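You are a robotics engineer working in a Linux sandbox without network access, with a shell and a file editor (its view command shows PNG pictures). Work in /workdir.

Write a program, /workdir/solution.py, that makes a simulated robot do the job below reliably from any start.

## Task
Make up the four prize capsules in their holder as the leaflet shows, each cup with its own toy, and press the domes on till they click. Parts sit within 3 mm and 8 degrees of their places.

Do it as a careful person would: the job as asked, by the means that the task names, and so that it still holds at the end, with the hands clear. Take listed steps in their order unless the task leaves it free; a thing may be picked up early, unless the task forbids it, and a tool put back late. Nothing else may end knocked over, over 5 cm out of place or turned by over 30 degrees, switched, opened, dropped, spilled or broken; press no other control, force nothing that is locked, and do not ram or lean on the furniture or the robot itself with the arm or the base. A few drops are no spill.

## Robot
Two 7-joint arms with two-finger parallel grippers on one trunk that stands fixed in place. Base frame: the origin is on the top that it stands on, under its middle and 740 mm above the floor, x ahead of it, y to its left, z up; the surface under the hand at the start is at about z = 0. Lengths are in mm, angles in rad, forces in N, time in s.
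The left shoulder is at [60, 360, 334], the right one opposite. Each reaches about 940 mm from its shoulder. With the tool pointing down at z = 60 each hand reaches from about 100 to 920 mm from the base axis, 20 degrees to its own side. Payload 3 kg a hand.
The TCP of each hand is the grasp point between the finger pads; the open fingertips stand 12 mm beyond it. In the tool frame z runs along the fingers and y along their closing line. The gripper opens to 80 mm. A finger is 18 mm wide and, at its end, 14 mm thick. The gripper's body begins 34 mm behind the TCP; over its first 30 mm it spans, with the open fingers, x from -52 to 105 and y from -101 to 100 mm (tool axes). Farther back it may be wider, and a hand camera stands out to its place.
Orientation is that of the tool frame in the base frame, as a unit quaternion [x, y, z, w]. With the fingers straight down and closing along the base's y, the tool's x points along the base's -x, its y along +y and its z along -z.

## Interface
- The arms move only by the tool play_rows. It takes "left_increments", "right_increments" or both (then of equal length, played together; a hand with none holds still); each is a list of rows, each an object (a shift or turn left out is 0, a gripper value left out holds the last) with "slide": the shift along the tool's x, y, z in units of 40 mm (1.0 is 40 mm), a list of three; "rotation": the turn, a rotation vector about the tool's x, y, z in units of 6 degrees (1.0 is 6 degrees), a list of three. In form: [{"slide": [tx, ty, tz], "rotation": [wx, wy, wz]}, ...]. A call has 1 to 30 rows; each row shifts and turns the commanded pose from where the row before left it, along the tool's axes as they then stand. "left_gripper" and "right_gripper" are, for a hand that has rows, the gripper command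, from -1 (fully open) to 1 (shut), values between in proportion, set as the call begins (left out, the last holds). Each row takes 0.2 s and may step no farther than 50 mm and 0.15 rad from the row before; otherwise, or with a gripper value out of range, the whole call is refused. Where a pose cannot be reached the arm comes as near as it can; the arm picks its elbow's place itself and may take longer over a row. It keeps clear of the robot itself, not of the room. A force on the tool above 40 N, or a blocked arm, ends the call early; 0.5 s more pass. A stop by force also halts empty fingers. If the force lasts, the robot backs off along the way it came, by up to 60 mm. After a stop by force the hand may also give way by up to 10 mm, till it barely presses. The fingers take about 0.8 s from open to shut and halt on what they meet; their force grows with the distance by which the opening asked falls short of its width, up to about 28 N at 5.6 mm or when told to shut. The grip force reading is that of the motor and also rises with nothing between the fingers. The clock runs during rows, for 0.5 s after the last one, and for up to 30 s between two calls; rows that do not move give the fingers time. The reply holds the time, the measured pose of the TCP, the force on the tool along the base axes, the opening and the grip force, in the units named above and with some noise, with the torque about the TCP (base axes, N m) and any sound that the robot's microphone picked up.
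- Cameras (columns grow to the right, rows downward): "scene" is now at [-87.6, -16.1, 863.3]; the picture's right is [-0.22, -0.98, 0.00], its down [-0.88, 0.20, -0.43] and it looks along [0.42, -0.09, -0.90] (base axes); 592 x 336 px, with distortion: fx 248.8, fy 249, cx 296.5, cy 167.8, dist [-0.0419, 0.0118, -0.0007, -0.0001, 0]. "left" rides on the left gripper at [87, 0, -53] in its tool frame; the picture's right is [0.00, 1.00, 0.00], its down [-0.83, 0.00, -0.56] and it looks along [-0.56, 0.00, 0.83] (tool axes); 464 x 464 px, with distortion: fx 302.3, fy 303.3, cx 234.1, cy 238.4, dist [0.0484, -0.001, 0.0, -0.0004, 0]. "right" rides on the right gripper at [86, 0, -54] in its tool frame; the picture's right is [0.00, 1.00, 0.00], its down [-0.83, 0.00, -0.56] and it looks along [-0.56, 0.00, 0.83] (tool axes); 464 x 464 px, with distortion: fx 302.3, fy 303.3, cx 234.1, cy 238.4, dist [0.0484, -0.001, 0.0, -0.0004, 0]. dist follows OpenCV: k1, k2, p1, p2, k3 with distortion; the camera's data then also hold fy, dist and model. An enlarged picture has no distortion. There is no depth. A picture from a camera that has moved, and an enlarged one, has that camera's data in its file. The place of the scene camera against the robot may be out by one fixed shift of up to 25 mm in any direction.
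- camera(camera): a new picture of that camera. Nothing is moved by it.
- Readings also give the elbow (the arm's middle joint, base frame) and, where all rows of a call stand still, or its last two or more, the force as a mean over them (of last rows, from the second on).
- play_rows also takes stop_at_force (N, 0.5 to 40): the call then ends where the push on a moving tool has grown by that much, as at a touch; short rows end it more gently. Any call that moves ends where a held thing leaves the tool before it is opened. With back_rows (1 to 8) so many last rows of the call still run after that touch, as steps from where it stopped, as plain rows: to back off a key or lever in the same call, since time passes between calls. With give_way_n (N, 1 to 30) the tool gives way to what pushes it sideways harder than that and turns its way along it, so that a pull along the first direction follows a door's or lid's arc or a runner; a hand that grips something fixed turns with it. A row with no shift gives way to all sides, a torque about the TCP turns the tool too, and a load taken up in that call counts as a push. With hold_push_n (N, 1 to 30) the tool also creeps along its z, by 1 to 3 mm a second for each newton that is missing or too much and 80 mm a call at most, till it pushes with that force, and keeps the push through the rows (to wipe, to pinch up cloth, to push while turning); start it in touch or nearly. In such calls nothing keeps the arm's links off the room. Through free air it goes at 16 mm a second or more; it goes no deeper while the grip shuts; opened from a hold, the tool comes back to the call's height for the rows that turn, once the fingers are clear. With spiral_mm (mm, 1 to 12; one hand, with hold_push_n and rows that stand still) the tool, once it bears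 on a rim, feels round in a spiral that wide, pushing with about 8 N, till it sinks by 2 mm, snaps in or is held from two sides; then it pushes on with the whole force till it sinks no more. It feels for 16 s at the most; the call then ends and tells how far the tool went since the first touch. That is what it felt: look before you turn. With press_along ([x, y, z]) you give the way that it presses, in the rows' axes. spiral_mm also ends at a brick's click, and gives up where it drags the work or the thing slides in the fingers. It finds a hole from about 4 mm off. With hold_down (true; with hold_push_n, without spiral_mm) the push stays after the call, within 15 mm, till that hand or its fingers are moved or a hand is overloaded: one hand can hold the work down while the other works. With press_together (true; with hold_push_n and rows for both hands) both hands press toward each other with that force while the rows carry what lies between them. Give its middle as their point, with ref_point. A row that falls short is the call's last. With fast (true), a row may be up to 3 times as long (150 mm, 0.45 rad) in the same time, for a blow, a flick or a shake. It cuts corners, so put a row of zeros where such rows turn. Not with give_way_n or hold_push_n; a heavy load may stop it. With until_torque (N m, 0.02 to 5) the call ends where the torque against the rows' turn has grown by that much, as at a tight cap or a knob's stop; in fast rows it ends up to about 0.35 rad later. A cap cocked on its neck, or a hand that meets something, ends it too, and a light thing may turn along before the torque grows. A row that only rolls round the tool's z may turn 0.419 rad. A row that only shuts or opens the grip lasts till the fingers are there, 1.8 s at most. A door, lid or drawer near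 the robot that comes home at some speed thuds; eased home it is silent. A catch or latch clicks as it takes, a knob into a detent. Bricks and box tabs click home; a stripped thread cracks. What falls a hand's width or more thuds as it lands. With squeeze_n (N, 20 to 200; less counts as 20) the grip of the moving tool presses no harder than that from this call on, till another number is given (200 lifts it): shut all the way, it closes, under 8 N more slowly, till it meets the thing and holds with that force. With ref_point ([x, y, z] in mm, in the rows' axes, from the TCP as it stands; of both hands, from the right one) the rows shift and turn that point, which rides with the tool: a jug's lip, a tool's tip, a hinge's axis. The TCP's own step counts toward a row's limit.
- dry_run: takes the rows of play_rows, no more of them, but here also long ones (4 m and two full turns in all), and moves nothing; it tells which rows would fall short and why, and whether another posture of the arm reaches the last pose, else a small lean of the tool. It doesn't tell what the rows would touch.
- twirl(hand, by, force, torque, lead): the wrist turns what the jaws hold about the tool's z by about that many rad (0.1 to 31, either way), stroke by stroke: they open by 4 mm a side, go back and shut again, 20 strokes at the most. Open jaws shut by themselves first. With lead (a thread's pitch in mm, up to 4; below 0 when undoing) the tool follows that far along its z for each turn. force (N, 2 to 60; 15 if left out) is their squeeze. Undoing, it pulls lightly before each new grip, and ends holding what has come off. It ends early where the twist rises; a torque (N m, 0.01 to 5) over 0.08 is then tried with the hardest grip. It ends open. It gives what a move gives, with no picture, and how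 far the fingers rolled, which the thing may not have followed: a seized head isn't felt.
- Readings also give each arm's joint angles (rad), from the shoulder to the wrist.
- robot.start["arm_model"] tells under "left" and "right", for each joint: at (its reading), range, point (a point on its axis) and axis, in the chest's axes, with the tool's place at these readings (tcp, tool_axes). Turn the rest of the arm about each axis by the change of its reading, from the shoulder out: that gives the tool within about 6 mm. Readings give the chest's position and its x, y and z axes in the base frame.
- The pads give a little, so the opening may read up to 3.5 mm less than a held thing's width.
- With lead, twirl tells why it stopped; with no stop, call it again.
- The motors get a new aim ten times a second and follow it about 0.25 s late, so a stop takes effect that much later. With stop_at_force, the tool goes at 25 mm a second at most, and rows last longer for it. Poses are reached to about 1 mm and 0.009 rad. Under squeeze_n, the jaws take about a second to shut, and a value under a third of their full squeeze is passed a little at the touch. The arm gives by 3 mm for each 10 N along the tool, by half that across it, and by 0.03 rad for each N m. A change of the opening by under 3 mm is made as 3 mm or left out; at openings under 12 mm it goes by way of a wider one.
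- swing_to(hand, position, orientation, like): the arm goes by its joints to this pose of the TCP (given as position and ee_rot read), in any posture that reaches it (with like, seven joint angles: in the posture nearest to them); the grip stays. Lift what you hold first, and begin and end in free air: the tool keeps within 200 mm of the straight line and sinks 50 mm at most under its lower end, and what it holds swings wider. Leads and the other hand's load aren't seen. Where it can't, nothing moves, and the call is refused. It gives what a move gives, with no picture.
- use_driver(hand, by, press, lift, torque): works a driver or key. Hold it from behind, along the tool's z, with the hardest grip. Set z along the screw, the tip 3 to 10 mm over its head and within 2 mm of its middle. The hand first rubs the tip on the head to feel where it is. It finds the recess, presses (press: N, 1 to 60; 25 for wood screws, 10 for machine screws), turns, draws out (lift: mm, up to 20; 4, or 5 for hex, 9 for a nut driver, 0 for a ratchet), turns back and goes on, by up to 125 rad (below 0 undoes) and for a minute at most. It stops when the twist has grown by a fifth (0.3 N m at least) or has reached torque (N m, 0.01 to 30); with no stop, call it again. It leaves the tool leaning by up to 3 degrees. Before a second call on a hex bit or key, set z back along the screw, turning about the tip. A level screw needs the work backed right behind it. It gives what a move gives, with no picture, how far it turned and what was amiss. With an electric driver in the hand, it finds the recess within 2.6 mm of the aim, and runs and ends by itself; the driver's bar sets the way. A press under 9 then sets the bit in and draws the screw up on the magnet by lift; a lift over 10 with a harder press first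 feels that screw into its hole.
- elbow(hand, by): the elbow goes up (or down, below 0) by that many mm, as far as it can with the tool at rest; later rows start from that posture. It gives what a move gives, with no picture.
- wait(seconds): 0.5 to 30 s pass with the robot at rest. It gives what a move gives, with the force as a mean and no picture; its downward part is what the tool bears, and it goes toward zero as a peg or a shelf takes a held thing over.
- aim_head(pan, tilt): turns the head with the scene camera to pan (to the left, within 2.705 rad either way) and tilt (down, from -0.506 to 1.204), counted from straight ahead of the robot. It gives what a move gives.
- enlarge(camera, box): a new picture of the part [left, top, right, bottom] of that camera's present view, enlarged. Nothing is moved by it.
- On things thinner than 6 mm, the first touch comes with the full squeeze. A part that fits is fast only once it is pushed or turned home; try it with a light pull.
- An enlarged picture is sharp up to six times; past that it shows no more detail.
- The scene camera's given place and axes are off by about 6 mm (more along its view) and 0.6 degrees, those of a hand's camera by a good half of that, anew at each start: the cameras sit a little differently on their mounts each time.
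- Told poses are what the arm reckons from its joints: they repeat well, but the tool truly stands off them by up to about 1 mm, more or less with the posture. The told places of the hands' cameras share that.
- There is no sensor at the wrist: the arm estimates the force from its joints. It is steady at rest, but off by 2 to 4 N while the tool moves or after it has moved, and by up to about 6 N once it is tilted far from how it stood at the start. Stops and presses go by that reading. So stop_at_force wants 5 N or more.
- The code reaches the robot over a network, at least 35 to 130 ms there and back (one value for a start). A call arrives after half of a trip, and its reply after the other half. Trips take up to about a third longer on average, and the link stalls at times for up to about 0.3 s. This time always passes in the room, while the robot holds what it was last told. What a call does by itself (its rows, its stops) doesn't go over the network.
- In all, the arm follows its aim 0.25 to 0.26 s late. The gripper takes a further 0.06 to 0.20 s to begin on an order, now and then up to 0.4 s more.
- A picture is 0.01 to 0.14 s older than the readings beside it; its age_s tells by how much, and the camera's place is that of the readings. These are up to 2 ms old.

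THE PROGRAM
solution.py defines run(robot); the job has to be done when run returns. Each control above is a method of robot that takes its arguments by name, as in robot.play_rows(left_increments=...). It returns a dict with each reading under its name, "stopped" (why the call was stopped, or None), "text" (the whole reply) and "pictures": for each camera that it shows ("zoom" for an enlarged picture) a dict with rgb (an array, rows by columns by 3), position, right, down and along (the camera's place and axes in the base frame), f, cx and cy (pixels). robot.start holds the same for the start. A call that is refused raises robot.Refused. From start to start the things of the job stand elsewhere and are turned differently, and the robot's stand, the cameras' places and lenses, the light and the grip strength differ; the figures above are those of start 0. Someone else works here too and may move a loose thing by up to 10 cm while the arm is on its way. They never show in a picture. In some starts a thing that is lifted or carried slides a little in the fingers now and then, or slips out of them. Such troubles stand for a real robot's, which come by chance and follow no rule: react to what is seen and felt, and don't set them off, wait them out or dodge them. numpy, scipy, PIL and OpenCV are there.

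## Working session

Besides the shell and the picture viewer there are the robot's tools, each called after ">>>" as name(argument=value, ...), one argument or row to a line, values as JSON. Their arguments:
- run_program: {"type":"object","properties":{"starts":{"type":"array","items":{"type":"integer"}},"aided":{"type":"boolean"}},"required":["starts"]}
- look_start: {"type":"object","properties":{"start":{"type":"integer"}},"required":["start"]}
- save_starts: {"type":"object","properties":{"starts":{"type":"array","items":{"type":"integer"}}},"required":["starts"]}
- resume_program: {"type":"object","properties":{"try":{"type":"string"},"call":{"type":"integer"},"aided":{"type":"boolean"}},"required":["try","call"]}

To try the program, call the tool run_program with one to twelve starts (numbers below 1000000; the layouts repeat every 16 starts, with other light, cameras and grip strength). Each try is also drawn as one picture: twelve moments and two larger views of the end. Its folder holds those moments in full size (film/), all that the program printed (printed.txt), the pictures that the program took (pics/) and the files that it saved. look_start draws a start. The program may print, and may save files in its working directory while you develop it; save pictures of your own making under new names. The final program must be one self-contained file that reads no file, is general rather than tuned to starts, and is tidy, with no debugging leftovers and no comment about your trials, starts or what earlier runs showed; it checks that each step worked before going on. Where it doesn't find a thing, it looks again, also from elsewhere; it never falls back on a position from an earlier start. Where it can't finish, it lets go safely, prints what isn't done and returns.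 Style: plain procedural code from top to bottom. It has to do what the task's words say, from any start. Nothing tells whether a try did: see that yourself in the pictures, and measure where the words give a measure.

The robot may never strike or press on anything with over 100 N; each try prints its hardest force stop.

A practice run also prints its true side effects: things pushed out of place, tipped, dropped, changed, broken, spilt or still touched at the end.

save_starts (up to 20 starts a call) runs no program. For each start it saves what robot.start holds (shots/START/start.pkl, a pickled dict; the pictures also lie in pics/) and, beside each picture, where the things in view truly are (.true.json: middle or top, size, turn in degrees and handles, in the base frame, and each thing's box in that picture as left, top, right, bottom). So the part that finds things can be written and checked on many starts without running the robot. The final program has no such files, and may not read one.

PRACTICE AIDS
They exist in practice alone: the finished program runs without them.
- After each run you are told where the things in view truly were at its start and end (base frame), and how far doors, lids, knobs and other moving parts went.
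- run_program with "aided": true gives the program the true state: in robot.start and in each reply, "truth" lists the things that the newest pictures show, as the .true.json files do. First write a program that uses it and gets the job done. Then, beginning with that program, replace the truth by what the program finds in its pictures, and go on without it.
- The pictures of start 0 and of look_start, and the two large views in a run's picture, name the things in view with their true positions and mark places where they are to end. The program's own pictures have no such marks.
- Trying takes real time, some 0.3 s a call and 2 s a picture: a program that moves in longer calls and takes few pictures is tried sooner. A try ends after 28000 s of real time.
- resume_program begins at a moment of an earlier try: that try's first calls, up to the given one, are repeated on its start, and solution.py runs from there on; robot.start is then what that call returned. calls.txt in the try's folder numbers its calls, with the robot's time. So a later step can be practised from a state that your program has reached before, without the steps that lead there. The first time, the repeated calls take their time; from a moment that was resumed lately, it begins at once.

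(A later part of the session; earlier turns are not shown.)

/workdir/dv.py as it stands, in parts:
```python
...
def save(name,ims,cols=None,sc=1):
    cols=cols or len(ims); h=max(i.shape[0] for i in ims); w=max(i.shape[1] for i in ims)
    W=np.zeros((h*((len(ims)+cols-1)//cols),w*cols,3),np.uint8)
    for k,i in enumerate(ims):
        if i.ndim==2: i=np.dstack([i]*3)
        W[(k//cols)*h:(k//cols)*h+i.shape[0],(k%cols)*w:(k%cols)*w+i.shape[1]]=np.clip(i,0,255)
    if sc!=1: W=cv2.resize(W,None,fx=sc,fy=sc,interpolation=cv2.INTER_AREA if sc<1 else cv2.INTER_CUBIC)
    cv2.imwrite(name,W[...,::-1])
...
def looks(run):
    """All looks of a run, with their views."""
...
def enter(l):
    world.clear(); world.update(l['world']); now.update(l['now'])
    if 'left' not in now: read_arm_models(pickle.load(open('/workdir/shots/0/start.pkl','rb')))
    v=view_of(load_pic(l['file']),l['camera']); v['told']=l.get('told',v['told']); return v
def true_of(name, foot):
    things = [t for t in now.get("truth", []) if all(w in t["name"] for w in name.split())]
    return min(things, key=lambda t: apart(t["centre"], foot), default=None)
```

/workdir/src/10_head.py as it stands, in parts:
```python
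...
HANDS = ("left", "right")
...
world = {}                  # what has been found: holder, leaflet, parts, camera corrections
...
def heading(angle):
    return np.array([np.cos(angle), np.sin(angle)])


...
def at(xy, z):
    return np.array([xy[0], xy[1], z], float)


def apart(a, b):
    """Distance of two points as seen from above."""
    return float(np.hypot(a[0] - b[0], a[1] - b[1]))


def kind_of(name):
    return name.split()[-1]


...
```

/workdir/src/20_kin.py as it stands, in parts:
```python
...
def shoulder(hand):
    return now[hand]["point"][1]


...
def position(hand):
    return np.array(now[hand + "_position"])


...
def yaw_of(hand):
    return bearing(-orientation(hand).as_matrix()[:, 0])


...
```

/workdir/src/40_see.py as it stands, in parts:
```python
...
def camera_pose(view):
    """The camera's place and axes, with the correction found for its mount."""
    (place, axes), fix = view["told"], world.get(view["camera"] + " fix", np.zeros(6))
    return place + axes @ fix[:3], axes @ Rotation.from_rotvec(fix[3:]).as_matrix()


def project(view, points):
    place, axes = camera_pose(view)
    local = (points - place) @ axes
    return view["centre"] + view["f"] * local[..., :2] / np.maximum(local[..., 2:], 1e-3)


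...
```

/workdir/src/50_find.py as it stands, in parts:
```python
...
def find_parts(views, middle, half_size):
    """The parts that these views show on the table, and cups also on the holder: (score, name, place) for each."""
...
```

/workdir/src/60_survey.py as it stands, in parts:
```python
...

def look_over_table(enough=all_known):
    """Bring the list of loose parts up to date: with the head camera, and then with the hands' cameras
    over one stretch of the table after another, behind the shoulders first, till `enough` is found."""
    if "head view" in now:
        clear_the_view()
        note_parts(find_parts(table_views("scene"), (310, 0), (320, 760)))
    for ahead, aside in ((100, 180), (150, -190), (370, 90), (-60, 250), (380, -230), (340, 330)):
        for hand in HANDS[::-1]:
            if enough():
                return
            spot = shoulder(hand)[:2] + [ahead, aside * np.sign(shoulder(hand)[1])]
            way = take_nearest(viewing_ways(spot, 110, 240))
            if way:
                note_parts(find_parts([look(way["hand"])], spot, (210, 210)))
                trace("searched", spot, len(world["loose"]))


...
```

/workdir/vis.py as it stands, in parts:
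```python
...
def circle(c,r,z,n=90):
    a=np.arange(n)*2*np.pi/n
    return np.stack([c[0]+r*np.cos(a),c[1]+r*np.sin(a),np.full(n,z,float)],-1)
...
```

>>> run_program(
  starts=[86,87,88,89,90,91,92,94,95,96,97,99],
  aided=true,
)

```text
start 86: the program ran to its end; ended at 1916 s after 964 calls; force stops 1, the hardest at 68 N; side effects: ice tub was pushed out of place; picture: runs/062_start86/film.png
truly, at the start (base frame, mm): pink capsule cup middle [377.0, 467.0, 13.0], turned 85.0 degrees; toy doll middle [435.0, 416.0, 16.0], turned 0.0 degrees; blue capsule cup middle [432.0, 145.0, 13.0], turned -102.0 degrees; toy cat middle [226.0, 79.0, 18.0], turned -76.0 degrees; orange capsule cup middle [150.0, 227.0, 13.0], turned 35.0 degrees; toy chick middle [410.0, 349.0, 16.0], turned 172.0 degrees; purple capsule cup middle [246.0, 299.0, 13.0], turned 111.0 degrees; toy frog middle [250.0, -82.0, 15.0], turned 38.0 degrees; clear capsule dome middle [246.0, 192.0, 16.0], turned -79.0 degrees; clear capsule dome middle [157.0, -221.0, 16.0], turned 148.0 degrees; clear capsule dome middle [434.0, -230.0, 16.0], turned -76.0 degrees; clear capsule dome middle [115.0, -72.0, 16.0], turned 58.0 degrees; capsule leaflet middle [638.0, 183.0, 133.0], turned -85.0 degrees
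truly, at the end (base frame, mm): pink capsule cup middle [339.0, 290.0, 25.0], turned 160.0 degrees; toy doll middle [339.0, 291.0, 32.0], turned -90.0 degrees; blue capsule cup middle [340.0, 210.0, 25.0], turned -85.0 degrees; toy cat middle [341.0, 210.0, 34.0], turned -91.0 degrees; orange capsule cup middle [339.0, 130.0, 25.0], turned -31.0 degrees; toy chick middle [341.0, 129.0, 32.0], turned -91.0 degrees; purple capsule cup middle [340.0, 50.0, 25.0], turned 40.0 degrees; toy frog middle [341.0, 49.0, 31.0], turned -91.0 degrees; clear capsule dome middle [339.0, 290.0, 50.0], turned -64.0 degrees; clear capsule dome middle [340.0, 50.0, 50.0], turned -106.0 degrees; clear capsule dome middle [339.0, 130.0, 50.0], turned -2.0 degrees; clear capsule dome middle [340.0, 210.0, 50.0], turned 84.0 degrees; ice tub middle [484.0, -654.0, 75.0], turned 50.0 degrees; dish cloth middle [572.0, -730.0, 46.0], its own corners [[403.0, -867.0, 41.0], [706.0, -865.0, 42.0], [700.0, -561.0, 44.0], [538.0, -679.0, 41.0]], 71% lying open

start 87: the program ran to its end; ended at 723 s after 476 calls; force stops 0; side effects: none; picture: runs/062_start87/film.png
truly, at the start (base frame, mm): pink capsule cup middle [283.0, 445.0, 13.0], turned -3.0 degrees; toy doll middle [212.0, 161.0, 16.0], turned 22.0 degrees; blue capsule cup middle [449.0, 266.0, 13.0], turned -116.0 degrees; toy cat middle [245.0, -6.0, 18.0], turned -66.0 degrees; orange capsule cup middle [453.0, 88.0, 13.0], turned 87.0 degrees; toy chick middle [245.0, 66.0, 16.0], turned 149.0 degrees; purple capsule cup middle [194.0, 247.0, 13.0], turned 5.0 degrees; toy frog middle [90.0, -152.0, 15.0], turned 35.0 degrees; clear capsule dome middle [340.0, -482.0, 16.0], turned 24.0 degrees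; clear capsule dome middle [284.0, -253.0, 16.0], turned -170.0 degrees; clear capsule dome middle [465.0, -270.0, 16.0], turned -32.0 degrees; clear capsule dome middle [259.0, -104.0, 16.0], turned 56.0 degrees; capsule leaflet middle [635.0, -38.0, 133.0], turned -85.0 degrees
truly, at the end (base frame, mm): pink capsule cup middle [340.0, 90.0, 25.0], turned -139.0 degrees; toy doll middle [340.0, 90.0, 32.0], turned -91.0 degrees; blue capsule cup middle [341.0, 10.0, 25.0], turned -173.0 degrees; toy cat middle [341.0, 11.0, 34.0], turned -90.0 degrees; orange capsule cup middle [340.0, -70.0, 25.0], turned 72.0 degrees; toy chick middle [340.0, -71.0, 32.0], turned -91.0 degrees; purple capsule cup middle [340.0, -150.0, 25.0], turned -69.0 degrees; toy frog middle [340.0, -150.0, 31.0], turned -91.0 degrees; clear capsule dome middle [340.0, -150.0, 50.0], turned 84.0 degrees; clear capsule dome middle [341.0, 10.0, 50.0], turned 129.0 degrees; clear capsule dome middle [340.0, -70.0, 50.0], turned -33.0 degrees; clear capsule dome middle [340.0, 90.0, 50.0], turned 101.0 degrees

start 88: the program ran to its end; ended at 7700 s after 3081 calls; force stops 0; side effects: none; picture: runs/062_start88/film.png
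truly, at the start (base frame, mm): pink capsule cup middle [146.0, 130.0, 13.0], turned 128.0 degrees; toy doll middle [427.0, -299.0, 16.0], turned -81.0 degrees; blue capsule cup middle [529.0, 77.0, 13.0], turned -110.0 degrees; toy cat middle [292.0, 79.0, 18.0], turned -73.0 degrees; orange capsule cup middle [144.0, 32.0, 13.0], turned 153.0 degrees; toy chick middle [240.0, -253.0, 16.0], turned 96.0 degrees; purple capsule cup middle [393.0, -8.0, 13.0], turned 168.0 degrees; clear capsule dome middle [416.0, -388.0, 16.0], turned 153.0 degrees; clear capsule dome middle [467.0, -677.0, 16.0], turned -97.0 degrees; capsule leaflet middle [609.0, -202.0, 133.0], turned -78.0 degrees
truly, at the end (base frame, mm): pink capsule cup middle [340.0, -110.0, 25.0], turned -6.0 degrees; toy doll middle [340.0, -110.0, 32.0], turned -90.0 degrees; blue capsule cup middle [340.0, -189.0, 25.0], turned -95.0 degrees; toy cat middle [340.0, -190.0, 34.0], turned -90.0 degrees; orange capsule cup middle [340.0, -269.0, 25.0], turned 139.0 degrees; toy chick middle [339.0, -271.0, 32.0], turned -91.0 degrees; purple capsule cup middle [340.0, -349.0, 25.0], turned 102.0 degrees; toy frog middle [341.0, -350.0, 31.0], turned -90.0 degrees; clear capsule dome middle [340.0, -110.0, 50.0], turned 168.0 degrees; clear capsule dome middle [340.0, -189.0, 50.0], turned 144.0 degrees; clear capsule dome middle [467.0, -677.0, 16.0], turned -97.0 degrees; clear capsule dome middle [182.0, -385.0, 16.0], turned 22.0 degrees
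Not done in capsule 3 from the left: dome. The dome: it doesn't get into its place.
Not done in capsule 4 from the left: dome. The dome: it doesn't get into its place.

start 89: the program ran to its end; ended at 894 s after 561 calls; force stops 0; side effects: none; picture: runs/062_start89/film.png
truly, at the start (base frame, mm): pink capsule cup middle [436.0, 61.0, 13.0], turned 119.0 degrees; toy doll middle [87.0, 92.0, 16.0], turned 72.0 degrees; blue capsule cup middle [304.0, 311.0, 13.0], turned -158.0 degrees; toy cat middle [140.0, 227.0, 18.0], turned 57.0 degrees; orange capsule cup middle [211.0, 64.0, 13.0], turned -5.0 degrees; toy chick middle [273.0, -109.0, 16.0], turned -46.0 degrees; purple capsule cup middle [219.0, 150.0, 13.0], turned -95.0 degrees; toy frog middle [185.0, -166.0, 15.0], turned 89.0 degrees; clear capsule dome middle [430.0, -20.0, 16.0], turned -80.0 degrees; clear capsule dome middle [311.0, -425.0, 16.0], turned 156.0 degrees; clear capsule dome middle [434.0, -104.0, 16.0], turned 5.0 degrees; clear capsule dome middle [323.0, -295.0, 16.0], turned 140.0 degrees; capsule leaflet middle [600.0, -58.0, 133.0], turned -90.0 degrees; gift box leaflet middle [901.0, 330.0, 133.0], turned 90.0 degrees
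truly, at the end (base frame, mm): pink capsule cup middle [340.0, 91.0, 25.0], turned 118.0 degrees; toy doll middle [340.0, 91.0, 32.0], turned -91.0 degrees; blue capsule cup middle [340.0, 10.0, 25.0], turned -113.0 degrees; toy cat middle [340.0, 9.0, 34.0], turned -90.0 degrees; orange capsule cup middle [340.0, -70.0, 25.0], turned -13.0 degrees; toy chick middle [341.0, -70.0, 32.0], turned -92.0 degrees; purple capsule cup middle [340.0, -151.0, 25.0], turned -95.0 degrees; toy frog middle [340.0, -150.0, 31.0], turned -91.0 degrees; clear capsule dome middle [340.0, 91.0, 50.0], turned 159.0 degrees; clear capsule dome middle [340.0, -151.0, 50.0], turned -68.0 degrees; clear capsule dome middle [340.0, 10.0, 50.0], turned 50.0 degrees; clear capsule dome middle [340.0, -70.0, 50.0], turned -174.0 degrees

start 90: the program ran to its end; ended at 721 s after 469 calls; force stops 0; side effects: none; picture: runs/062_start90/film.png
truly, at the start (base frame, mm): pink capsule cup middle [257.0, 98.0, 13.0], turned -170.0 degrees; toy doll middle [469.0, -59.0, 16.0], turned -37.0 degrees; blue capsule cup middle [320.0, 425.0, 13.0], turned -54.0 degrees; toy cat middle [456.0, 64.0, 18.0], turned -99.0 degrees; orange capsule cup middle [436.0, 255.0, 13.0], turned 116.0 degrees; toy chick middle [422.0, -129.0, 16.0], turned -62.0 degrees; purple capsule cup middle [189.0, 218.0, 13.0], turned 127.0 degrees; toy frog middle [148.0, 38.0, 15.0], turned -135.0 degrees; clear capsule dome middle [425.0, -420.0, 16.0], turned 149.0 degrees; clear capsule dome middle [173.0, -211.0, 16.0], turned 71.0 degrees; clear capsule dome middle [267.0, -167.0, 16.0], turned -180.0 degrees; clear capsule dome middle [269.0, -301.0, 16.0], turned 69.0 degrees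; capsule leaflet middle [623.0, -8.0, 133.0], turned -88.0 degrees; gift box leaflet middle [901.0, 330.0, 133.0], turned 90.0 degrees
truly, at the end (base frame, mm): pink capsule cup middle [340.0, 90.0, 25.0], turned -179.0 degrees; toy doll middle [340.0, 89.0, 32.0], turned -90.0 degrees; blue capsule cup middle [340.0, 11.0, 25.0], turned 76.0 degrees; toy cat middle [341.0, 10.0, 34.0], turned -90.0 degrees; orange capsule cup middle [340.0, -69.0, 25.0], turned 87.0 degrees; toy chick middle [341.0, -70.0, 32.0], turned -90.0 degrees; purple capsule cup middle [340.0, -150.0, 25.0], turned 74.0 degrees; toy frog middle [340.0, -148.0, 31.0], turned -90.0 degrees; clear capsule dome middle [340.0, -150.0, 50.0], turned 148.0 degrees; clear capsule dome middle [340.0, 11.0, 50.0], turned 130.0 degrees; clear capsule dome middle [340.0, 90.0, 50.0], turned -135.0 degrees; clear capsule dome middle [340.0, -69.0, 50.0], turned 114.0 degrees

start 91: the program ran to its end; ended at 800 s after 496 calls; force stops 0; side effects: none; picture: runs/062_start91/film.png
truly, at the start (base frame, mm): pink capsule cup middle [423.0, 281.0, 13.0], turned -76.0 degrees; toy doll middle [333.0, -154.0, 16.0], turned 162.0 degrees; blue capsule cup middle [433.0, 142.0, 13.0], turned -175.0 degrees; toy cat middle [473.0, 37.0, 18.0], turned -103.0 degrees; orange capsule cup middle [44.0, 148.0, 13.0], turned 172.0 degrees; toy chick middle [204.0, 173.0, 16.0], turned -58.0 degrees; purple capsule cup middle [511.0, 379.0, 13.0], turned 102.0 degrees; toy frog middle [450.0, -31.0, 15.0], turned -83.0 degrees; clear capsule dome middle [209.0, 58.0, 16.0], turned -41.0 degrees; clear capsule dome middle [255.0, -274.0, 16.0], turned 118.0 degrees; clear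 capsule dome middle [404.0, -189.0, 16.0], turned 42.0 degrees; clear capsule dome middle [117.0, -177.0, 16.0], turned 58.0 degrees; capsule leaflet middle [621.0, -46.0, 133.0], turned -95.0 degrees
truly, at the end (base frame, mm): pink capsule cup middle [340.0, 190.0, 25.0], turned -122.0 degrees; toy doll middle [340.0, 190.0, 32.0], turned -91.0 degrees; blue capsule cup middle [340.0, 110.0, 25.0], turned -170.0 degrees; toy cat middle [340.0, 111.0, 34.0], turned -90.0 degrees; orange capsule cup middle [341.0, 30.0, 25.0], turned -43.0 degrees; toy chick middle [341.0, 30.0, 32.0], turned -90.0 degrees; purple capsule cup middle [340.0, -50.0, 25.0], turned 82.0 degrees; toy frog middle [340.0, -50.0, 31.0], turned -89.0 degrees; clear capsule dome middle [340.0, 190.0, 50.0], turned -10.0 degrees; clear capsule dome middle [340.0, -50.0, 50.0], turned 177.0 degrees; clear capsule dome middle [340.0, 110.0, 50.0], turned 101.0 degrees; clear capsule dome middle [341.0, 30.0, 50.0], turned 118.0 degrees; dish cloth middle [551.0, -799.0, 41.0], its own corners [[392.0, -954.0, 41.0], [695.0, -957.0, 42.0], [703.0, -653.0, 41.0], [401.0, -651.0, 41.0]], 100% lying open

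start 92: the program ran to its end; ended at 759 s after 489 calls; force stops 0; side effects: none; picture: runs/062_start92/film.png
truly, at the start (base frame, mm): pink capsule cup middle [242.0, 226.0, 13.0], turned -121.0 degrees; toy doll middle [253.0, -387.0, 16.0], turned 116.0 degrees; blue capsule cup middle [336.0, 318.0, 13.0], turned 21.0 degrees; toy cat middle [432.0, -223.0, 18.0], turned 48.0 degrees; orange capsule cup middle [435.0, 86.0, 13.0], turned 164.0 degrees; toy chick middle [264.0, -125.0, 16.0], turned -76.0 degrees; purple capsule cup middle [110.0, 47.0, 13.0], turned 175.0 degrees; toy frog middle [185.0, -26.0, 15.0], turned -153.0 degrees; clear capsule dome middle [455.0, -288.0, 16.0], turned 75.0 degrees; clear capsule dome middle [435.0, -114.0, 16.0], turned -67.0 degrees; clear capsule dome middle [160.0, -190.0, 16.0], turned 20.0 degrees; capsule leaflet middle [630.0, -213.0, 133.0], turned -91.0 degrees
truly, at the end (base frame, mm): pink capsule cup middle [340.0, -11.0, 25.0], turned 179.0 degrees; toy doll middle [340.0, -11.0, 32.0], turned -91.0 degrees; blue capsule cup middle [340.0, -91.0, 25.0], turned 83.0 degrees; toy cat middle [341.0, -90.0, 34.0], turned -89.0 degrees; orange capsule cup middle [340.0, -169.0, 25.0], turned 164.0 degrees; toy chick middle [339.0, -170.0, 32.0], turned -91.0 degrees; purple capsule cup middle [341.0, -250.0, 25.0], turned -100.0 degrees; toy frog middle [341.0, -250.0, 31.0], turned -90.0 degrees; clear capsule dome middle [340.0, -169.0, 50.0], turned 14.0 degrees; clear capsule dome middle [341.0, -250.0, 50.0], turned -160.0 degrees; clear capsule dome middle [340.0, -11.0, 50.0], turned 51.0 degrees; clear capsule dome middle [340.0, -91.0, 50.0], turned 60.0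 degrees

start 94: the program ran to its end; ended at 748 s after 494 calls; force stops 0; side effects: none; picture: runs/062_start94/film.png
truly, at the start (base frame, mm): pink capsule cup middle [434.0, 397.0, 13.0], turned 24.0 degrees; toy doll middle [253.0, 74.0, 16.0], turned 46.0 degrees; blue capsule cup middle [134.0, 115.0, 13.0], turned -17.0 degrees; toy cat middle [421.0, -197.0, 18.0], turned 151.0 degrees; orange capsule cup middle [69.0, 217.0, 13.0], turned -150.0 degrees; toy chick middle [233.0, -138.0, 16.0], turned -104.0 degrees; purple capsule cup middle [471.0, 305.0, 13.0], turned 128.0 degrees; toy frog middle [183.0, -90.0, 15.0], turned -168.0 degrees; clear capsule dome middle [183.0, -209.0, 16.0], turned 71.0 degrees; clear capsule dome middle [275.0, -468.0, 16.0], turned 178.0 degrees; clear capsule dome middle [434.0, -33.0, 16.0], turned -105.0 degrees; clear capsule dome middle [391.0, -345.0, 16.0], turned -81.0 degrees; capsule leaflet middle [616.0, 7.0, 133.0], turned -101.0 degrees; gift box leaflet middle [901.0, 330.0, 133.0], turned 90.0 degrees
truly, at the end (base frame, mm): pink capsule cup middle [340.0, 89.0, 25.0], turned 13.0 degrees; toy doll middle [341.0, 90.0, 32.0], turned -91.0 degrees; blue capsule cup middle [340.0, 10.0, 25.0], turned -47.0 degrees; toy cat middle [340.0, 10.0, 34.0], turned -90.0 degrees; orange capsule cup middle [340.0, -70.0, 25.0], turned 143.0 degrees; toy chick middle [340.0, -70.0, 32.0], turned -90.0 degrees; purple capsule cup middle [340.0, -150.0, 25.0], turned 107.0 degrees; toy frog middle [340.0, -150.0, 31.0], turned -89.0 degrees; clear capsule dome middle [340.0, 10.0, 50.0], turned 131.0 degrees; clear capsule dome middle [340.0, -150.0, 50.0], turned -47.0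 degrees; clear capsule dome middle [340.0, 89.0, 50.0], turned 14.0 degrees; clear capsule dome middle [340.0, -70.0, 50.0], turned -8.0 degrees

start 95: the program ran to its end; ended at 2087 s after 1119 calls; force stops 0; side effects: none; picture: runs/062_start95/film.png
truly, at the start (base frame, mm): pink capsule cup middle [399.0, 330.0, 13.0], turned -4.0 degrees; toy doll middle [425.0, 107.0, 16.0], turned -68.0 degrees; blue capsule cup middle [92.0, 183.0, 13.0], turned 76.0 degrees; toy cat middle [398.0, 401.0, 18.0], turned -30.0 degrees; orange capsule cup middle [208.0, 142.0, 13.0], turned 81.0 degrees; toy chick middle [264.0, 34.0, 16.0], turned -99.0 degrees; purple capsule cup middle [190.0, 278.0, 13.0], turned 106.0 degrees; toy frog middle [438.0, 238.0, 15.0], turned 78.0 degrees; clear capsule dome middle [428.0, 5.0, 16.0], turned 66.0 degrees; clear capsule dome middle [251.0, -258.0, 16.0], turned -152.0 degrees; clear capsule dome middle [390.0, -211.0, 16.0], turned -116.0 degrees; clear capsule dome middle [248.0, -392.0, 16.0], turned -59.0 degrees; capsule leaflet middle [599.0, 13.0, 133.0], turned -91.0 degrees
truly, at the end (base frame, mm): pink capsule cup middle [340.0, 189.0, 25.0], turned -18.0 degrees; toy doll middle [340.0, 189.0, 32.0], turned -90.0 degrees; blue capsule cup middle [340.0, 111.0, 25.0], turned 28.0 degrees; toy cat middle [339.0, 108.0, 34.0], turned -90.0 degrees; orange capsule cup middle [340.0, 30.0, 25.0], turned 85.0 degrees; toy chick middle [340.0, 30.0, 32.0], turned -91.0 degrees; purple capsule cup middle [340.0, -50.0, 25.0], turned 63.0 degrees; toy frog middle [341.0, -50.0, 31.0], turned -90.0 degrees; clear capsule dome middle [340.0, 189.0, 50.0], turned -54.0 degrees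; clear capsule dome middle [251.0, -258.0, 16.0], turned -152.0 degrees; clear capsule dome middle [340.0, 30.0, 50.0], turned -102.0 degrees; clear capsule dome middle [340.0, -50.0, 50.0], turned 150.0 degrees; dish cloth middle [551.0, -799.0, 41.0], its own corners [[392.0, -954.0, 41.0], [695.0, -957.0, 42.0], [703.0, -653.0, 41.0], [401.0, -651.0, 41.0]], 100% lying open
Not done in capsule 2 from the left: cat, dome. The cat: it can't be found.

start 96: the program ran to its end; ended at 778 s after 512 calls; force stops 0; side effects: none; picture: runs/062_start96/film.png
truly, at the start (base frame, mm): pink capsule cup middle [82.0, 184.0, 13.0], turned 34.0 degrees; toy doll middle [198.0, -45.0, 16.0], turned 23.0 degrees; blue capsule cup middle [312.0, 185.0, 13.0], turned 163.0 degrees; toy cat middle [306.0, 258.0, 18.0], turned 11.0 degrees; orange capsule cup middle [229.0, 289.0, 13.0], turned -108.0 degrees; toy chick middle [118.0, -204.0, 16.0], turned 118.0 degrees; purple capsule cup middle [391.0, 300.0, 13.0], turned -136.0 degrees; toy frog middle [197.0, 8.0, 15.0], turned 126.0 degrees; clear capsule dome middle [216.0, -342.0, 16.0], turned 37.0 degrees; clear capsule dome middle [400.0, -273.0, 16.0], turned 149.0 degrees; clear capsule dome middle [82.0, -117.0, 16.0], turned 34.0 degrees; clear capsule dome middle [193.0, -434.0, 16.0], turned -82.0 degrees; capsule leaflet middle [575.0, 34.0, 133.0], turned -83.0 degrees; white gift box tuck flap middle [986.0, -80.0, 2.0], turned to -0.0 degrees (shut 90.0, open 0.0); gift box leaflet middle [851.0, 280.0, 133.0], turned 90.0 degrees
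truly, at the end (base frame, mm): pink capsule cup middle [291.0, 40.0, 25.0], turned 4.0 degrees; toy doll middle [289.0, 40.0, 32.0], turned -91.0 degrees; blue capsule cup middle [291.0, -40.0, 25.0], turned -168.0 degrees; toy cat middle [290.0, -40.0, 34.0], turned -90.0 degrees; orange capsule cup middle [291.0, -120.0, 25.0], turned 169.0 degrees; toy chick middle [291.0, -120.0, 32.0], turned -91.0 degrees; purple capsule cup middle [290.0, -199.0, 25.0], turned -150.0 degrees; toy frog middle [290.0, -200.0, 31.0], turned -90.0 degrees; clear capsule dome middle [291.0, -120.0, 50.0], turned 132.0 degrees; clear capsule dome middle [291.0, -40.0, 50.0], turned 148.0 degrees; clear capsule dome middle [291.0, 40.0, 50.0], turned 169.0 degrees; clear capsule dome middle [290.0, -199.0, 50.0], turned -34.0 degrees
truly, parts that move: white gift box tuck flap turns from 90 (shut) to 0 (open) degrees: -0 at the start, -0 to -0 on the way, -0 at the end

start 97: the program ran to its end; ended at 793 s after 509 calls; force stops 0; side effects: none; picture: runs/062_start97/film.png
truly, at the start (base frame, mm): pink capsule cup middle [233.0, 306.0, 13.0], turned 98.0 degrees; toy doll middle [262.0, -239.0, 16.0], turned 16.0 degrees; blue capsule cup middle [210.0, 135.0, 13.0], turned -11.0 degrees; toy cat middle [176.0, -242.0, 18.0], turned 148.0 degrees; orange capsule cup middle [445.0, -29.0, 13.0], turned -89.0 degrees; toy chick middle [367.0, -490.0, 16.0], turned -82.0 degrees; purple capsule cup middle [210.0, -93.0, 13.0], turned 52.0 degrees; toy frog middle [405.0, -182.0, 15.0], turned -104.0 degrees; clear capsule dome middle [428.0, -462.0, 16.0], turned -180.0 degrees; clear capsule dome middle [284.0, -431.0, 16.0], turned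 121.0 degrees; clear capsule dome middle [395.0, -591.0, 16.0], turned -163.0 degrees; capsule leaflet middle [619.0, -154.0, 133.0], turned -89.0 degrees
truly, at the end (base frame, mm): pink capsule cup middle [341.0, -10.0, 25.0], turned -22.0 degrees; toy doll middle [340.0, -9.0, 32.0], turned -90.0 degrees; blue capsule cup middle [341.0, -89.0, 25.0], turned -45.0 degrees; toy cat middle [341.0, -91.0, 34.0], turned -89.0 degrees; orange capsule cup middle [340.0, -169.0, 25.0], turned -112.0 degrees; toy chick middle [340.0, -170.0, 32.0], turned -90.0 degrees; purple capsule cup middle [340.0, -250.0, 25.0], turned 101.0 degrees; toy frog middle [340.0, -249.0, 31.0], turned -89.0 degrees; clear capsule dome middle [341.0, -10.0, 50.0], turned 5.0 degrees; clear capsule dome middle [340.0, -169.0, 50.0], turned -166.0 degrees; clear capsule dome middle [341.0, -89.0, 50.0], turned -13.0 degrees; clear capsule dome middle [340.0, -250.0, 50.0], turned -104.0 degrees

start 99: the program ran to its end; ended at 877 s after 559 calls; force stops 0; side effects: none; picture: runs/062_start99/film.png
truly, at the start (base frame, mm): pink capsule cup middle [180.0, -80.0, 13.0], turned -157.0 degrees; toy doll middle [229.0, 125.0, 16.0], turned 54.0 degrees; blue capsule cup middle [310.0, 155.0, 13.0], turned -140.0 degrees; toy cat middle [235.0, -264.0, 18.0], turned -169.0 degrees; orange capsule cup middle [314.0, 339.0, 13.0], turned 96.0 degrees; purple capsule cup middle [444.0, -117.0, 13.0], turned 71.0 degrees; toy frog middle [93.0, 215.0, 15.0], turned -27.0 degrees; clear capsule dome middle [447.0, -353.0, 16.0], turned 132.0 degrees; clear capsule dome middle [273.0, -200.0, 16.0], turned -87.0 degrees; clear capsule dome middle [447.0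, -255.0, 16.0], turned -158.0 degrees; capsule leaflet middle [632.0, -41.0, 133.0], turned -95.0 degrees
truly, at the end (base frame, mm): pink capsule cup middle [340.0, -9.0, 25.0], turned -115.0 degrees; toy doll middle [341.0, -10.0, 32.0], turned -91.0 degrees; blue capsule cup middle [340.0, -90.0, 25.0], turned -107.0 degrees; toy cat middle [340.0, -91.0, 34.0], turned -89.0 degrees; orange capsule cup middle [340.0, -169.0, 25.0], turned 63.0 degrees; toy chick middle [340.0, -169.0, 32.0], turned -90.0 degrees; purple capsule cup middle [340.0, -249.0, 25.0], turned 56.0 degrees; toy frog middle [340.0, -250.0, 31.0], turned -92.0 degrees; clear capsule dome middle [340.0, -169.0, 50.0], turned -168.0 degrees; clear capsule dome middle [340.0, -9.0, 50.0], turned -57.0 degrees; clear capsule dome middle [340.0, -90.0, 50.0], turned 127.0 degrees; clear capsule dome middle [340.0, -249.0, 50.0], turned 42.0 degrees
```

```bash
cd /workdir
grep -a "searched\|STOPPED\|=====\|sight dome\|NOTE\|POSE\|BRING\|TURN" runs/062_start86/trace.txt | sed 's/  */ /g; s/; the comm.*//' | cut -c1-110 | awk '/searched/{s=s" "$NF; next} {if(s)print "  searched:"s; s=""; print}' | grep -av "cup\|doll\|cat\|chick\|frog" | head -44; grep -a "^\[[0-9]*\] loose" runs/062_start86/trace.txt | sed 's/array//g; s/  */ /g'
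```

```text
  searched: 1 1 4 8 8 11 11 11 12
[177] STOPPED play_rows stopped in row 4 (left hand): the force on the tool changed by as much as was asked
  searched: 11 11 11 11 11 11 11 11 11 11
  searched: 8 8 9
[472] STOPPED swing_to stopped (right hand): the arm was blocked (arm near the robot's body)
  searched: 10 10 11
  searched: 11 11 12
  searched: 10 10 12
  searched: 12 12 14
  searched: 13
[758] STOPPED swing_to stopped (right hand): the force on the tool passed its limit at 68 N (the readings are 
  searched: 13 13 15
  searched: 15 15 17
  searched: 15 15 17
  searched: 15
  searched: 14 14 16
  searched: 14 14 16
  searched: 14 14 16
  searched: 14 14 16
  searched: 13 13 14
  searched: 13 13 14
  searched: 13 14
  searched: 12 12 13 14
[1683] STOPPED play_rows stopped in row 7 (right hand): the force on the tool changed by as much as was asked
[1715] ===== dome 0 [248.86 194.02 0. ]
[1717] sight dome 0.76 [-2.1 -1.4]
[1762] ===== dome 1 [117.14 -60.48 0. ]
[1766] sight dome 0.78 [-6.4 -1.13]
[1810] ===== dome 2 [ 432.64 -228.98 0. ]
[1813] sight dome 0.52 [ 1.79 -0.54]
[1861] ===== dome 3 [ 148.64 -222.48 0. ]
[1871] sight dome 0.74 [8.37 2.33]
[148] loose [('dome', ([ 92.64, -656.98])), ('dome', ([120.14, -70.98])), ('dome', ([ 148.64, -223.98])), ('orange cup', ([151.36, 228.52])), ('cat', ([218.86, 80.02])), ('dome', ([247.36, 192.52])), ('pink cup', ([375.86, 465.02])), ('purple cup', ([243.86, 301.52])), ('doll', ([432.86, 415.52])), ('chick', ([407.36, 349.52])), ('frog', ([251.14, -84.98])), ('dome', ([ 432.64, -228.98]))]
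```

```bash
cd /workdir && grep -a "searched\|STOPPED\|=====\|sight dome\|NOTE\|POSE\|BRING\|TURN" runs/062_start88/trace.txt | sed 's/  */ /g; s/; the comm.*//' | cut -c1-110 | awk '/searched/{s=s" "$NF; next} {if(s)print "  searched:"s; s=""; print}' | grep -av "cup\|doll\|cat\|chick\|frog" | head -30; echo; grep -a "cat\|BEND\|nudged" runs/062_start95/trace.txt | grep -av "calib\|loose\|TRUE" | sed 's/  */ /g' | cut -c1-120 | sed -n 10,36p
```

```text
  searched: 3 3 5 7 9 9 10 11 12
  searched: 11 11 11 11 11 11 11 11 11 12
[561] ===== dome 0 [ 189.14 -363.58 0. ]
[571] NOTE no way [ 189.14 -363.58 0. ]
[571] ===== dome 0 [ 419.64 -394.58 0. ]
[575] sight dome 0.87 [-3.69 6.62]
[618] ===== dome 1 [ 189.14 -363.58 0. ]
[624] NOTE no way [ 189.14 -363.58 0. ]
[624] ===== dome 1 [ 165.14 -413.58 0. ]
[624] NOTE no way [ 165.14 -413.58 0. ]
[624] ===== dome 1 [ 142.64 -599.58 0. ]
[641] POSE dome [ 135.15 -604.52 -0.1 ] None (0.8682239807873156, 0.7384259259259259) | err [-0.85 0.48 -0.1 ]
[650] sight dome 0.88 [-0.46 -0.01]
[704] ===== dome 2 [ 189.14 -363.58 0. ]
[710] NOTE no way [ 189.14 -363.58 0. ]
[710] ===== dome 2 [ 165.14 -413.58 0. ]
[710] NOTE no way [ 165.14 -413.58 0. ]
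[710] ===== dome 2 [-46.64 498.92 0. ]
[742] BRING OUT dome left 0.15 2 27.73 [-46.64 498.92 0. ]
[742] sight dome 0.1 [ 6.5 32.47]
  searched: 2 2 2 2 2 2 2 3
[825] ===== dome 2 [-48.14 500.42 0. ]
[848] BRING OUT dome left 0.15 2 29.83 [-48.14 500.42 0. ]
[848] sight dome 0.09 [ 6.6 32.87]
  searched: 2 2 2 2 2 2 2 3
[931] ===== dome 2 [-48.14 500.42 0. ]
[954] BRING OUT dome left 0.15 2 29.83 [-48.14 500.42 0. ]
[954] sight dome 0.08 [ 6.51 32.33]
  searched: 2 2 2 2 2 2 2 3
[1036] ===== dome 2 [-46.64 500.42 0. ]

[483] ===== cat 1 [ 299.5 -372.2 0. ]
[494] sight cat 0.62 [-54. 111.]
[504] POSE cat [ 245.5 -261.2 0. ] None [0. 0.] | err [-152.5 -662.2 0. ] tilt 0
[513] sight cat 0.52 [0. 1.5]
[513] face cat [ 245.5 -259.7 0. ] None False | err [-152.5 -660.7 0. ] tilt 0
[520] sight cat 0.37 [103.5 84. ]
[530] ===== cat 1 [ 299.5 -375.2 0. ]
[541] sight cat 0.62 [-52.5 112.5]
[551] POSE cat [ 247. -262.7 0. ] None [0. 0.] | err [-151. -663.7 0. ] tilt 0
[560] sight cat 0.5 [0. 1.5]
[560] face cat [ 247. -261.2 0. ] None False | err [-151. -662.2 0. ] tilt 0
[567] sight cat 0.39 [102. 85.5]
[577] ===== cat 1 [ 299.5 -372.2 0. ]
[588] sight cat 0.62 [-54. 112.5]
[599] POSE cat [ 263.5 -276.94 0. ] None [0. 0.] | err [-134.5 -677.94 0. ] tilt 0
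[606] sight cat 0.53 [-19.5 18. ]
[608] sight cat 0.53 [ 3. -1.5]
[608] face cat [ 247. -260.44 0. ] None False | err [-151. -661.44 0. ] tilt 0
[615] sight cat 0.39 [100.5 85.5]
[626] ===== cat 1 [ 301. -372.2 0. ]
[637] sight cat 0.61 [-58.5 112.5]
[646] POSE cat [ 242.5 -259.7 0. ] None [0. 0.] | err [-155.5 -660.7 0. ] tilt 0
[656] sight cat 0.51 [4.5 0. ]
[656] face cat [ 247. -259.7 0. ] None False | err [-151. -660.7 0. ] tilt 0
[663] sight cat 0.4 [102. 84.]
[673] ===== cat 1 [ 298. -372.2 0. ]
[684] sight cat 0.61 [-52.5 111. ]
```

```bash
cd /workdir
cat > t_fp.py <<'EOF'
from dv import *
import os
def trace(*a): pass
rows=[]
for run in sorted(glob.glob('runs/06[12]_*')):
    seen=set()
    for l in looks(run):
        if l['by']!='look_over_table' or l['camera']=='scene': continue
        v=enter(l); hand=l['camera']
        spots=[shoulder(h)[:2]+[a,b*np.sign(shoulder(h)[1])] for a,b in ((100,180),(150,-190),(370,90),(-60,250),(380,-230),(340,330)) for h in HANDS]
        here=position(hand)[:2]+110*heading(yaw_of(hand)); k=int(np.argmin([apart(s,here) for s in spots]))
        key=(k,hand,round(yaw_of(hand),1),len(world['placed'])//4)
        if key in seen or len(seen)>30: continue
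        seen.add(key)
        for sc,name,pl in find_parts([v],spots[k],(210,210)):
            if sc<0.45 or name in world['placed'] and name!='dome': continue
            t=true_of(name,pl); d=apart(t['centre'],pl) if t else 999
            rows.append((run,l['file'],k,name,sc,pl,d,apart(pl,camera_pose(v)[0]),project(v,at(pl,15))))
pickle.dump(rows,open('fp.pkl','wb'))
for nm in ('cup','doll','cat','chick','frog','dome'):
    R=[r for r in rows if kind_of(r[3])==nm]; T=np.array([r[4] for r in R if r[6]<35]); F=np.array([r[4] for r in R if r[6]>=35]); D=np.array([r[6] for r in R if r[6]<35])
    print(nm,'true',len(T),np.percentile(T,[0,10,50]).round(2),'err',np.percentile(D,[50,90,100]).round(0),'false',len(F),np.sort(F)[::-1][:14].round(2))
ims=[]
F=sorted([r for r in rows if r[6]>=35 and r[4]>0.55],key=lambda r:-r[4]); keep=[]
for r in F:
    if all(r[3]!=q[3] or apart(r[5],q[5])>40 for q in keep): keep.append(r)
for r in keep[:12]:
    im=cv2.imread(r[1])[...,::-1].copy(); cv2.circle(im,tuple(np.round(r[8]).astype(int)),22,(255,0,0),2)
    cv2.putText(im,f"{r[3]} {r[4]:.2f} {r[5].round()}",(5,28),0,0.9,(255,255,0),2); ims.append(im)
print(len(keep)); save('tmp.png',ims,4,0.55)
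EOF
time python3 t_fp.py
```

```text
cup true 70 [0.49 0.77 0.94] err [ 2.  6. 18.] false 2 [0.48 0.46]
doll true 25 [0.45 0.68 0.88] err [ 3.  9. 13.] false 3 [0.48 0.47 0.45]
cat true 21 [0.47 0.91 0.94] err [ 9. 15. 16.] false 24 [0.74 0.66 0.58 0.58 0.57 0.56 0.55 0.54 0.54 0.53 0.51 0.51 0.5  0.5 ]
chick true 31 [0.47 0.84 0.98] err [ 3.  7. 15.] false 0 []
frog true 27 [0.73 0.79 0.84] err [ 3.  8. 14.] false 0 []
dome true 115 [0.51 0.91 1.29] err [ 6. 11. 33.] false 15 [0.95 0.86 0.82 0.8  0.63 0.61 0.61 0.59 0.58 0.57 0.5  0.48 0.48 0.48]
10
real	1m22.379s
user	1m19.197s
sys	0m1.494s
```

View /workdir/tmp.png

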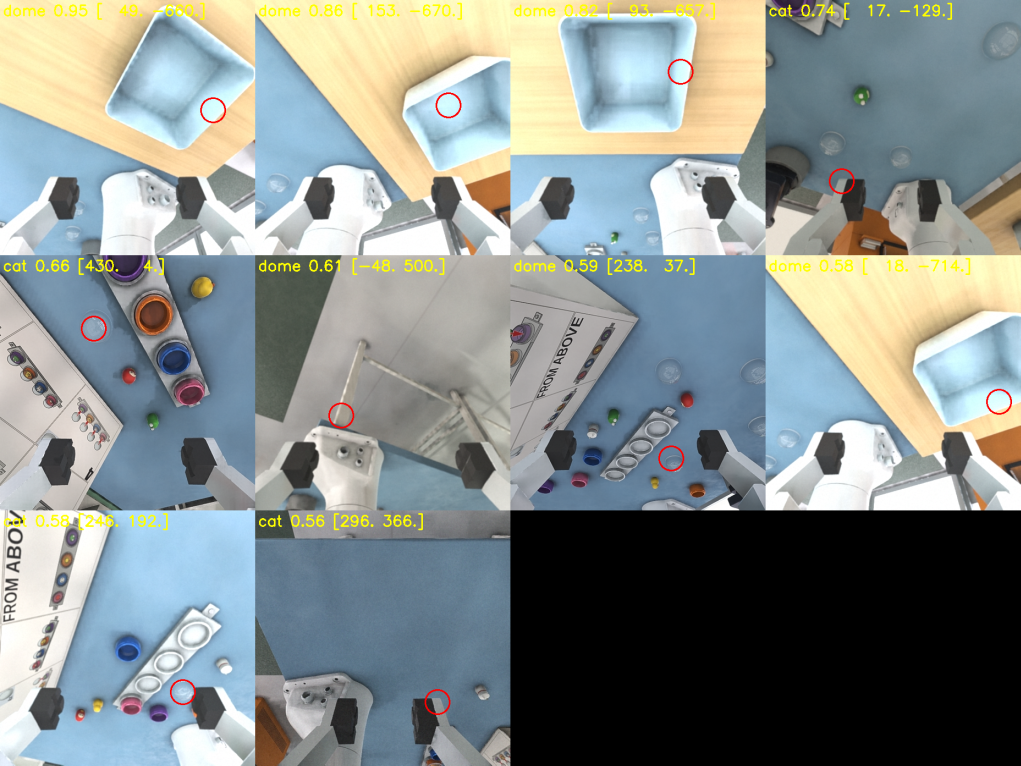

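```bash
cd /workdir
awk -F'[][]' '($2>=452 && $2<=473) || ($2>=745 && $2<=759)' runs/062_start86/trace.txt | grep -av "route" | sed 's/  */ /g; s/; the comm.*//' | cut -c1-125 | sed 's/\] \[.*\] None//'
```

```text
[459] swing right [318. -95. 170.
[462] swing right [ 300. -102. 215.
[464] swing right [177. -69. 152.
[464] refused it found no way there; nothing moved
[466] swing right [ 97. -100. 120.
[467] swing right [ 58. -185. 105.
[469] swing right [ 17. -129. 81.
[469] sight cat 0.49 [114. 52.5]
[472] STOPPED swing_to stopped (right hand): the arm was blocked (arm near the robot's body)
[472] swing right [ 352. -293. 174.] [-0.11 -0.09 -0.34 3.01 -1.66 -0.55 -1.91] [ 1.17 0.03 -0.82 2.89 -2.05 -0.47 -1.62] sto
[745] swing left [349. 283. 269.
[748] swing left [580. 637. 406.
[753] swing right [ 160. -650. 240.
[753] searched [ 160.14 -539.98] 13
[753] ===== cat 1 [ 119.64 -548.98 0. ]
[758] STOPPED swing_to stopped (right hand): the force on the tool passed its limit at 68 N (the readings are from after the 
[758] swing right [ 135. -575. 110.] [-0.01 0.17 -1.37 2.75 -2.7 -0.39 -0.74] [-0.27 -0.07 -0.93 2.82 -1.98 0.05 -1.46] stopp
[759] swing right [ 289. -725. 144.
```

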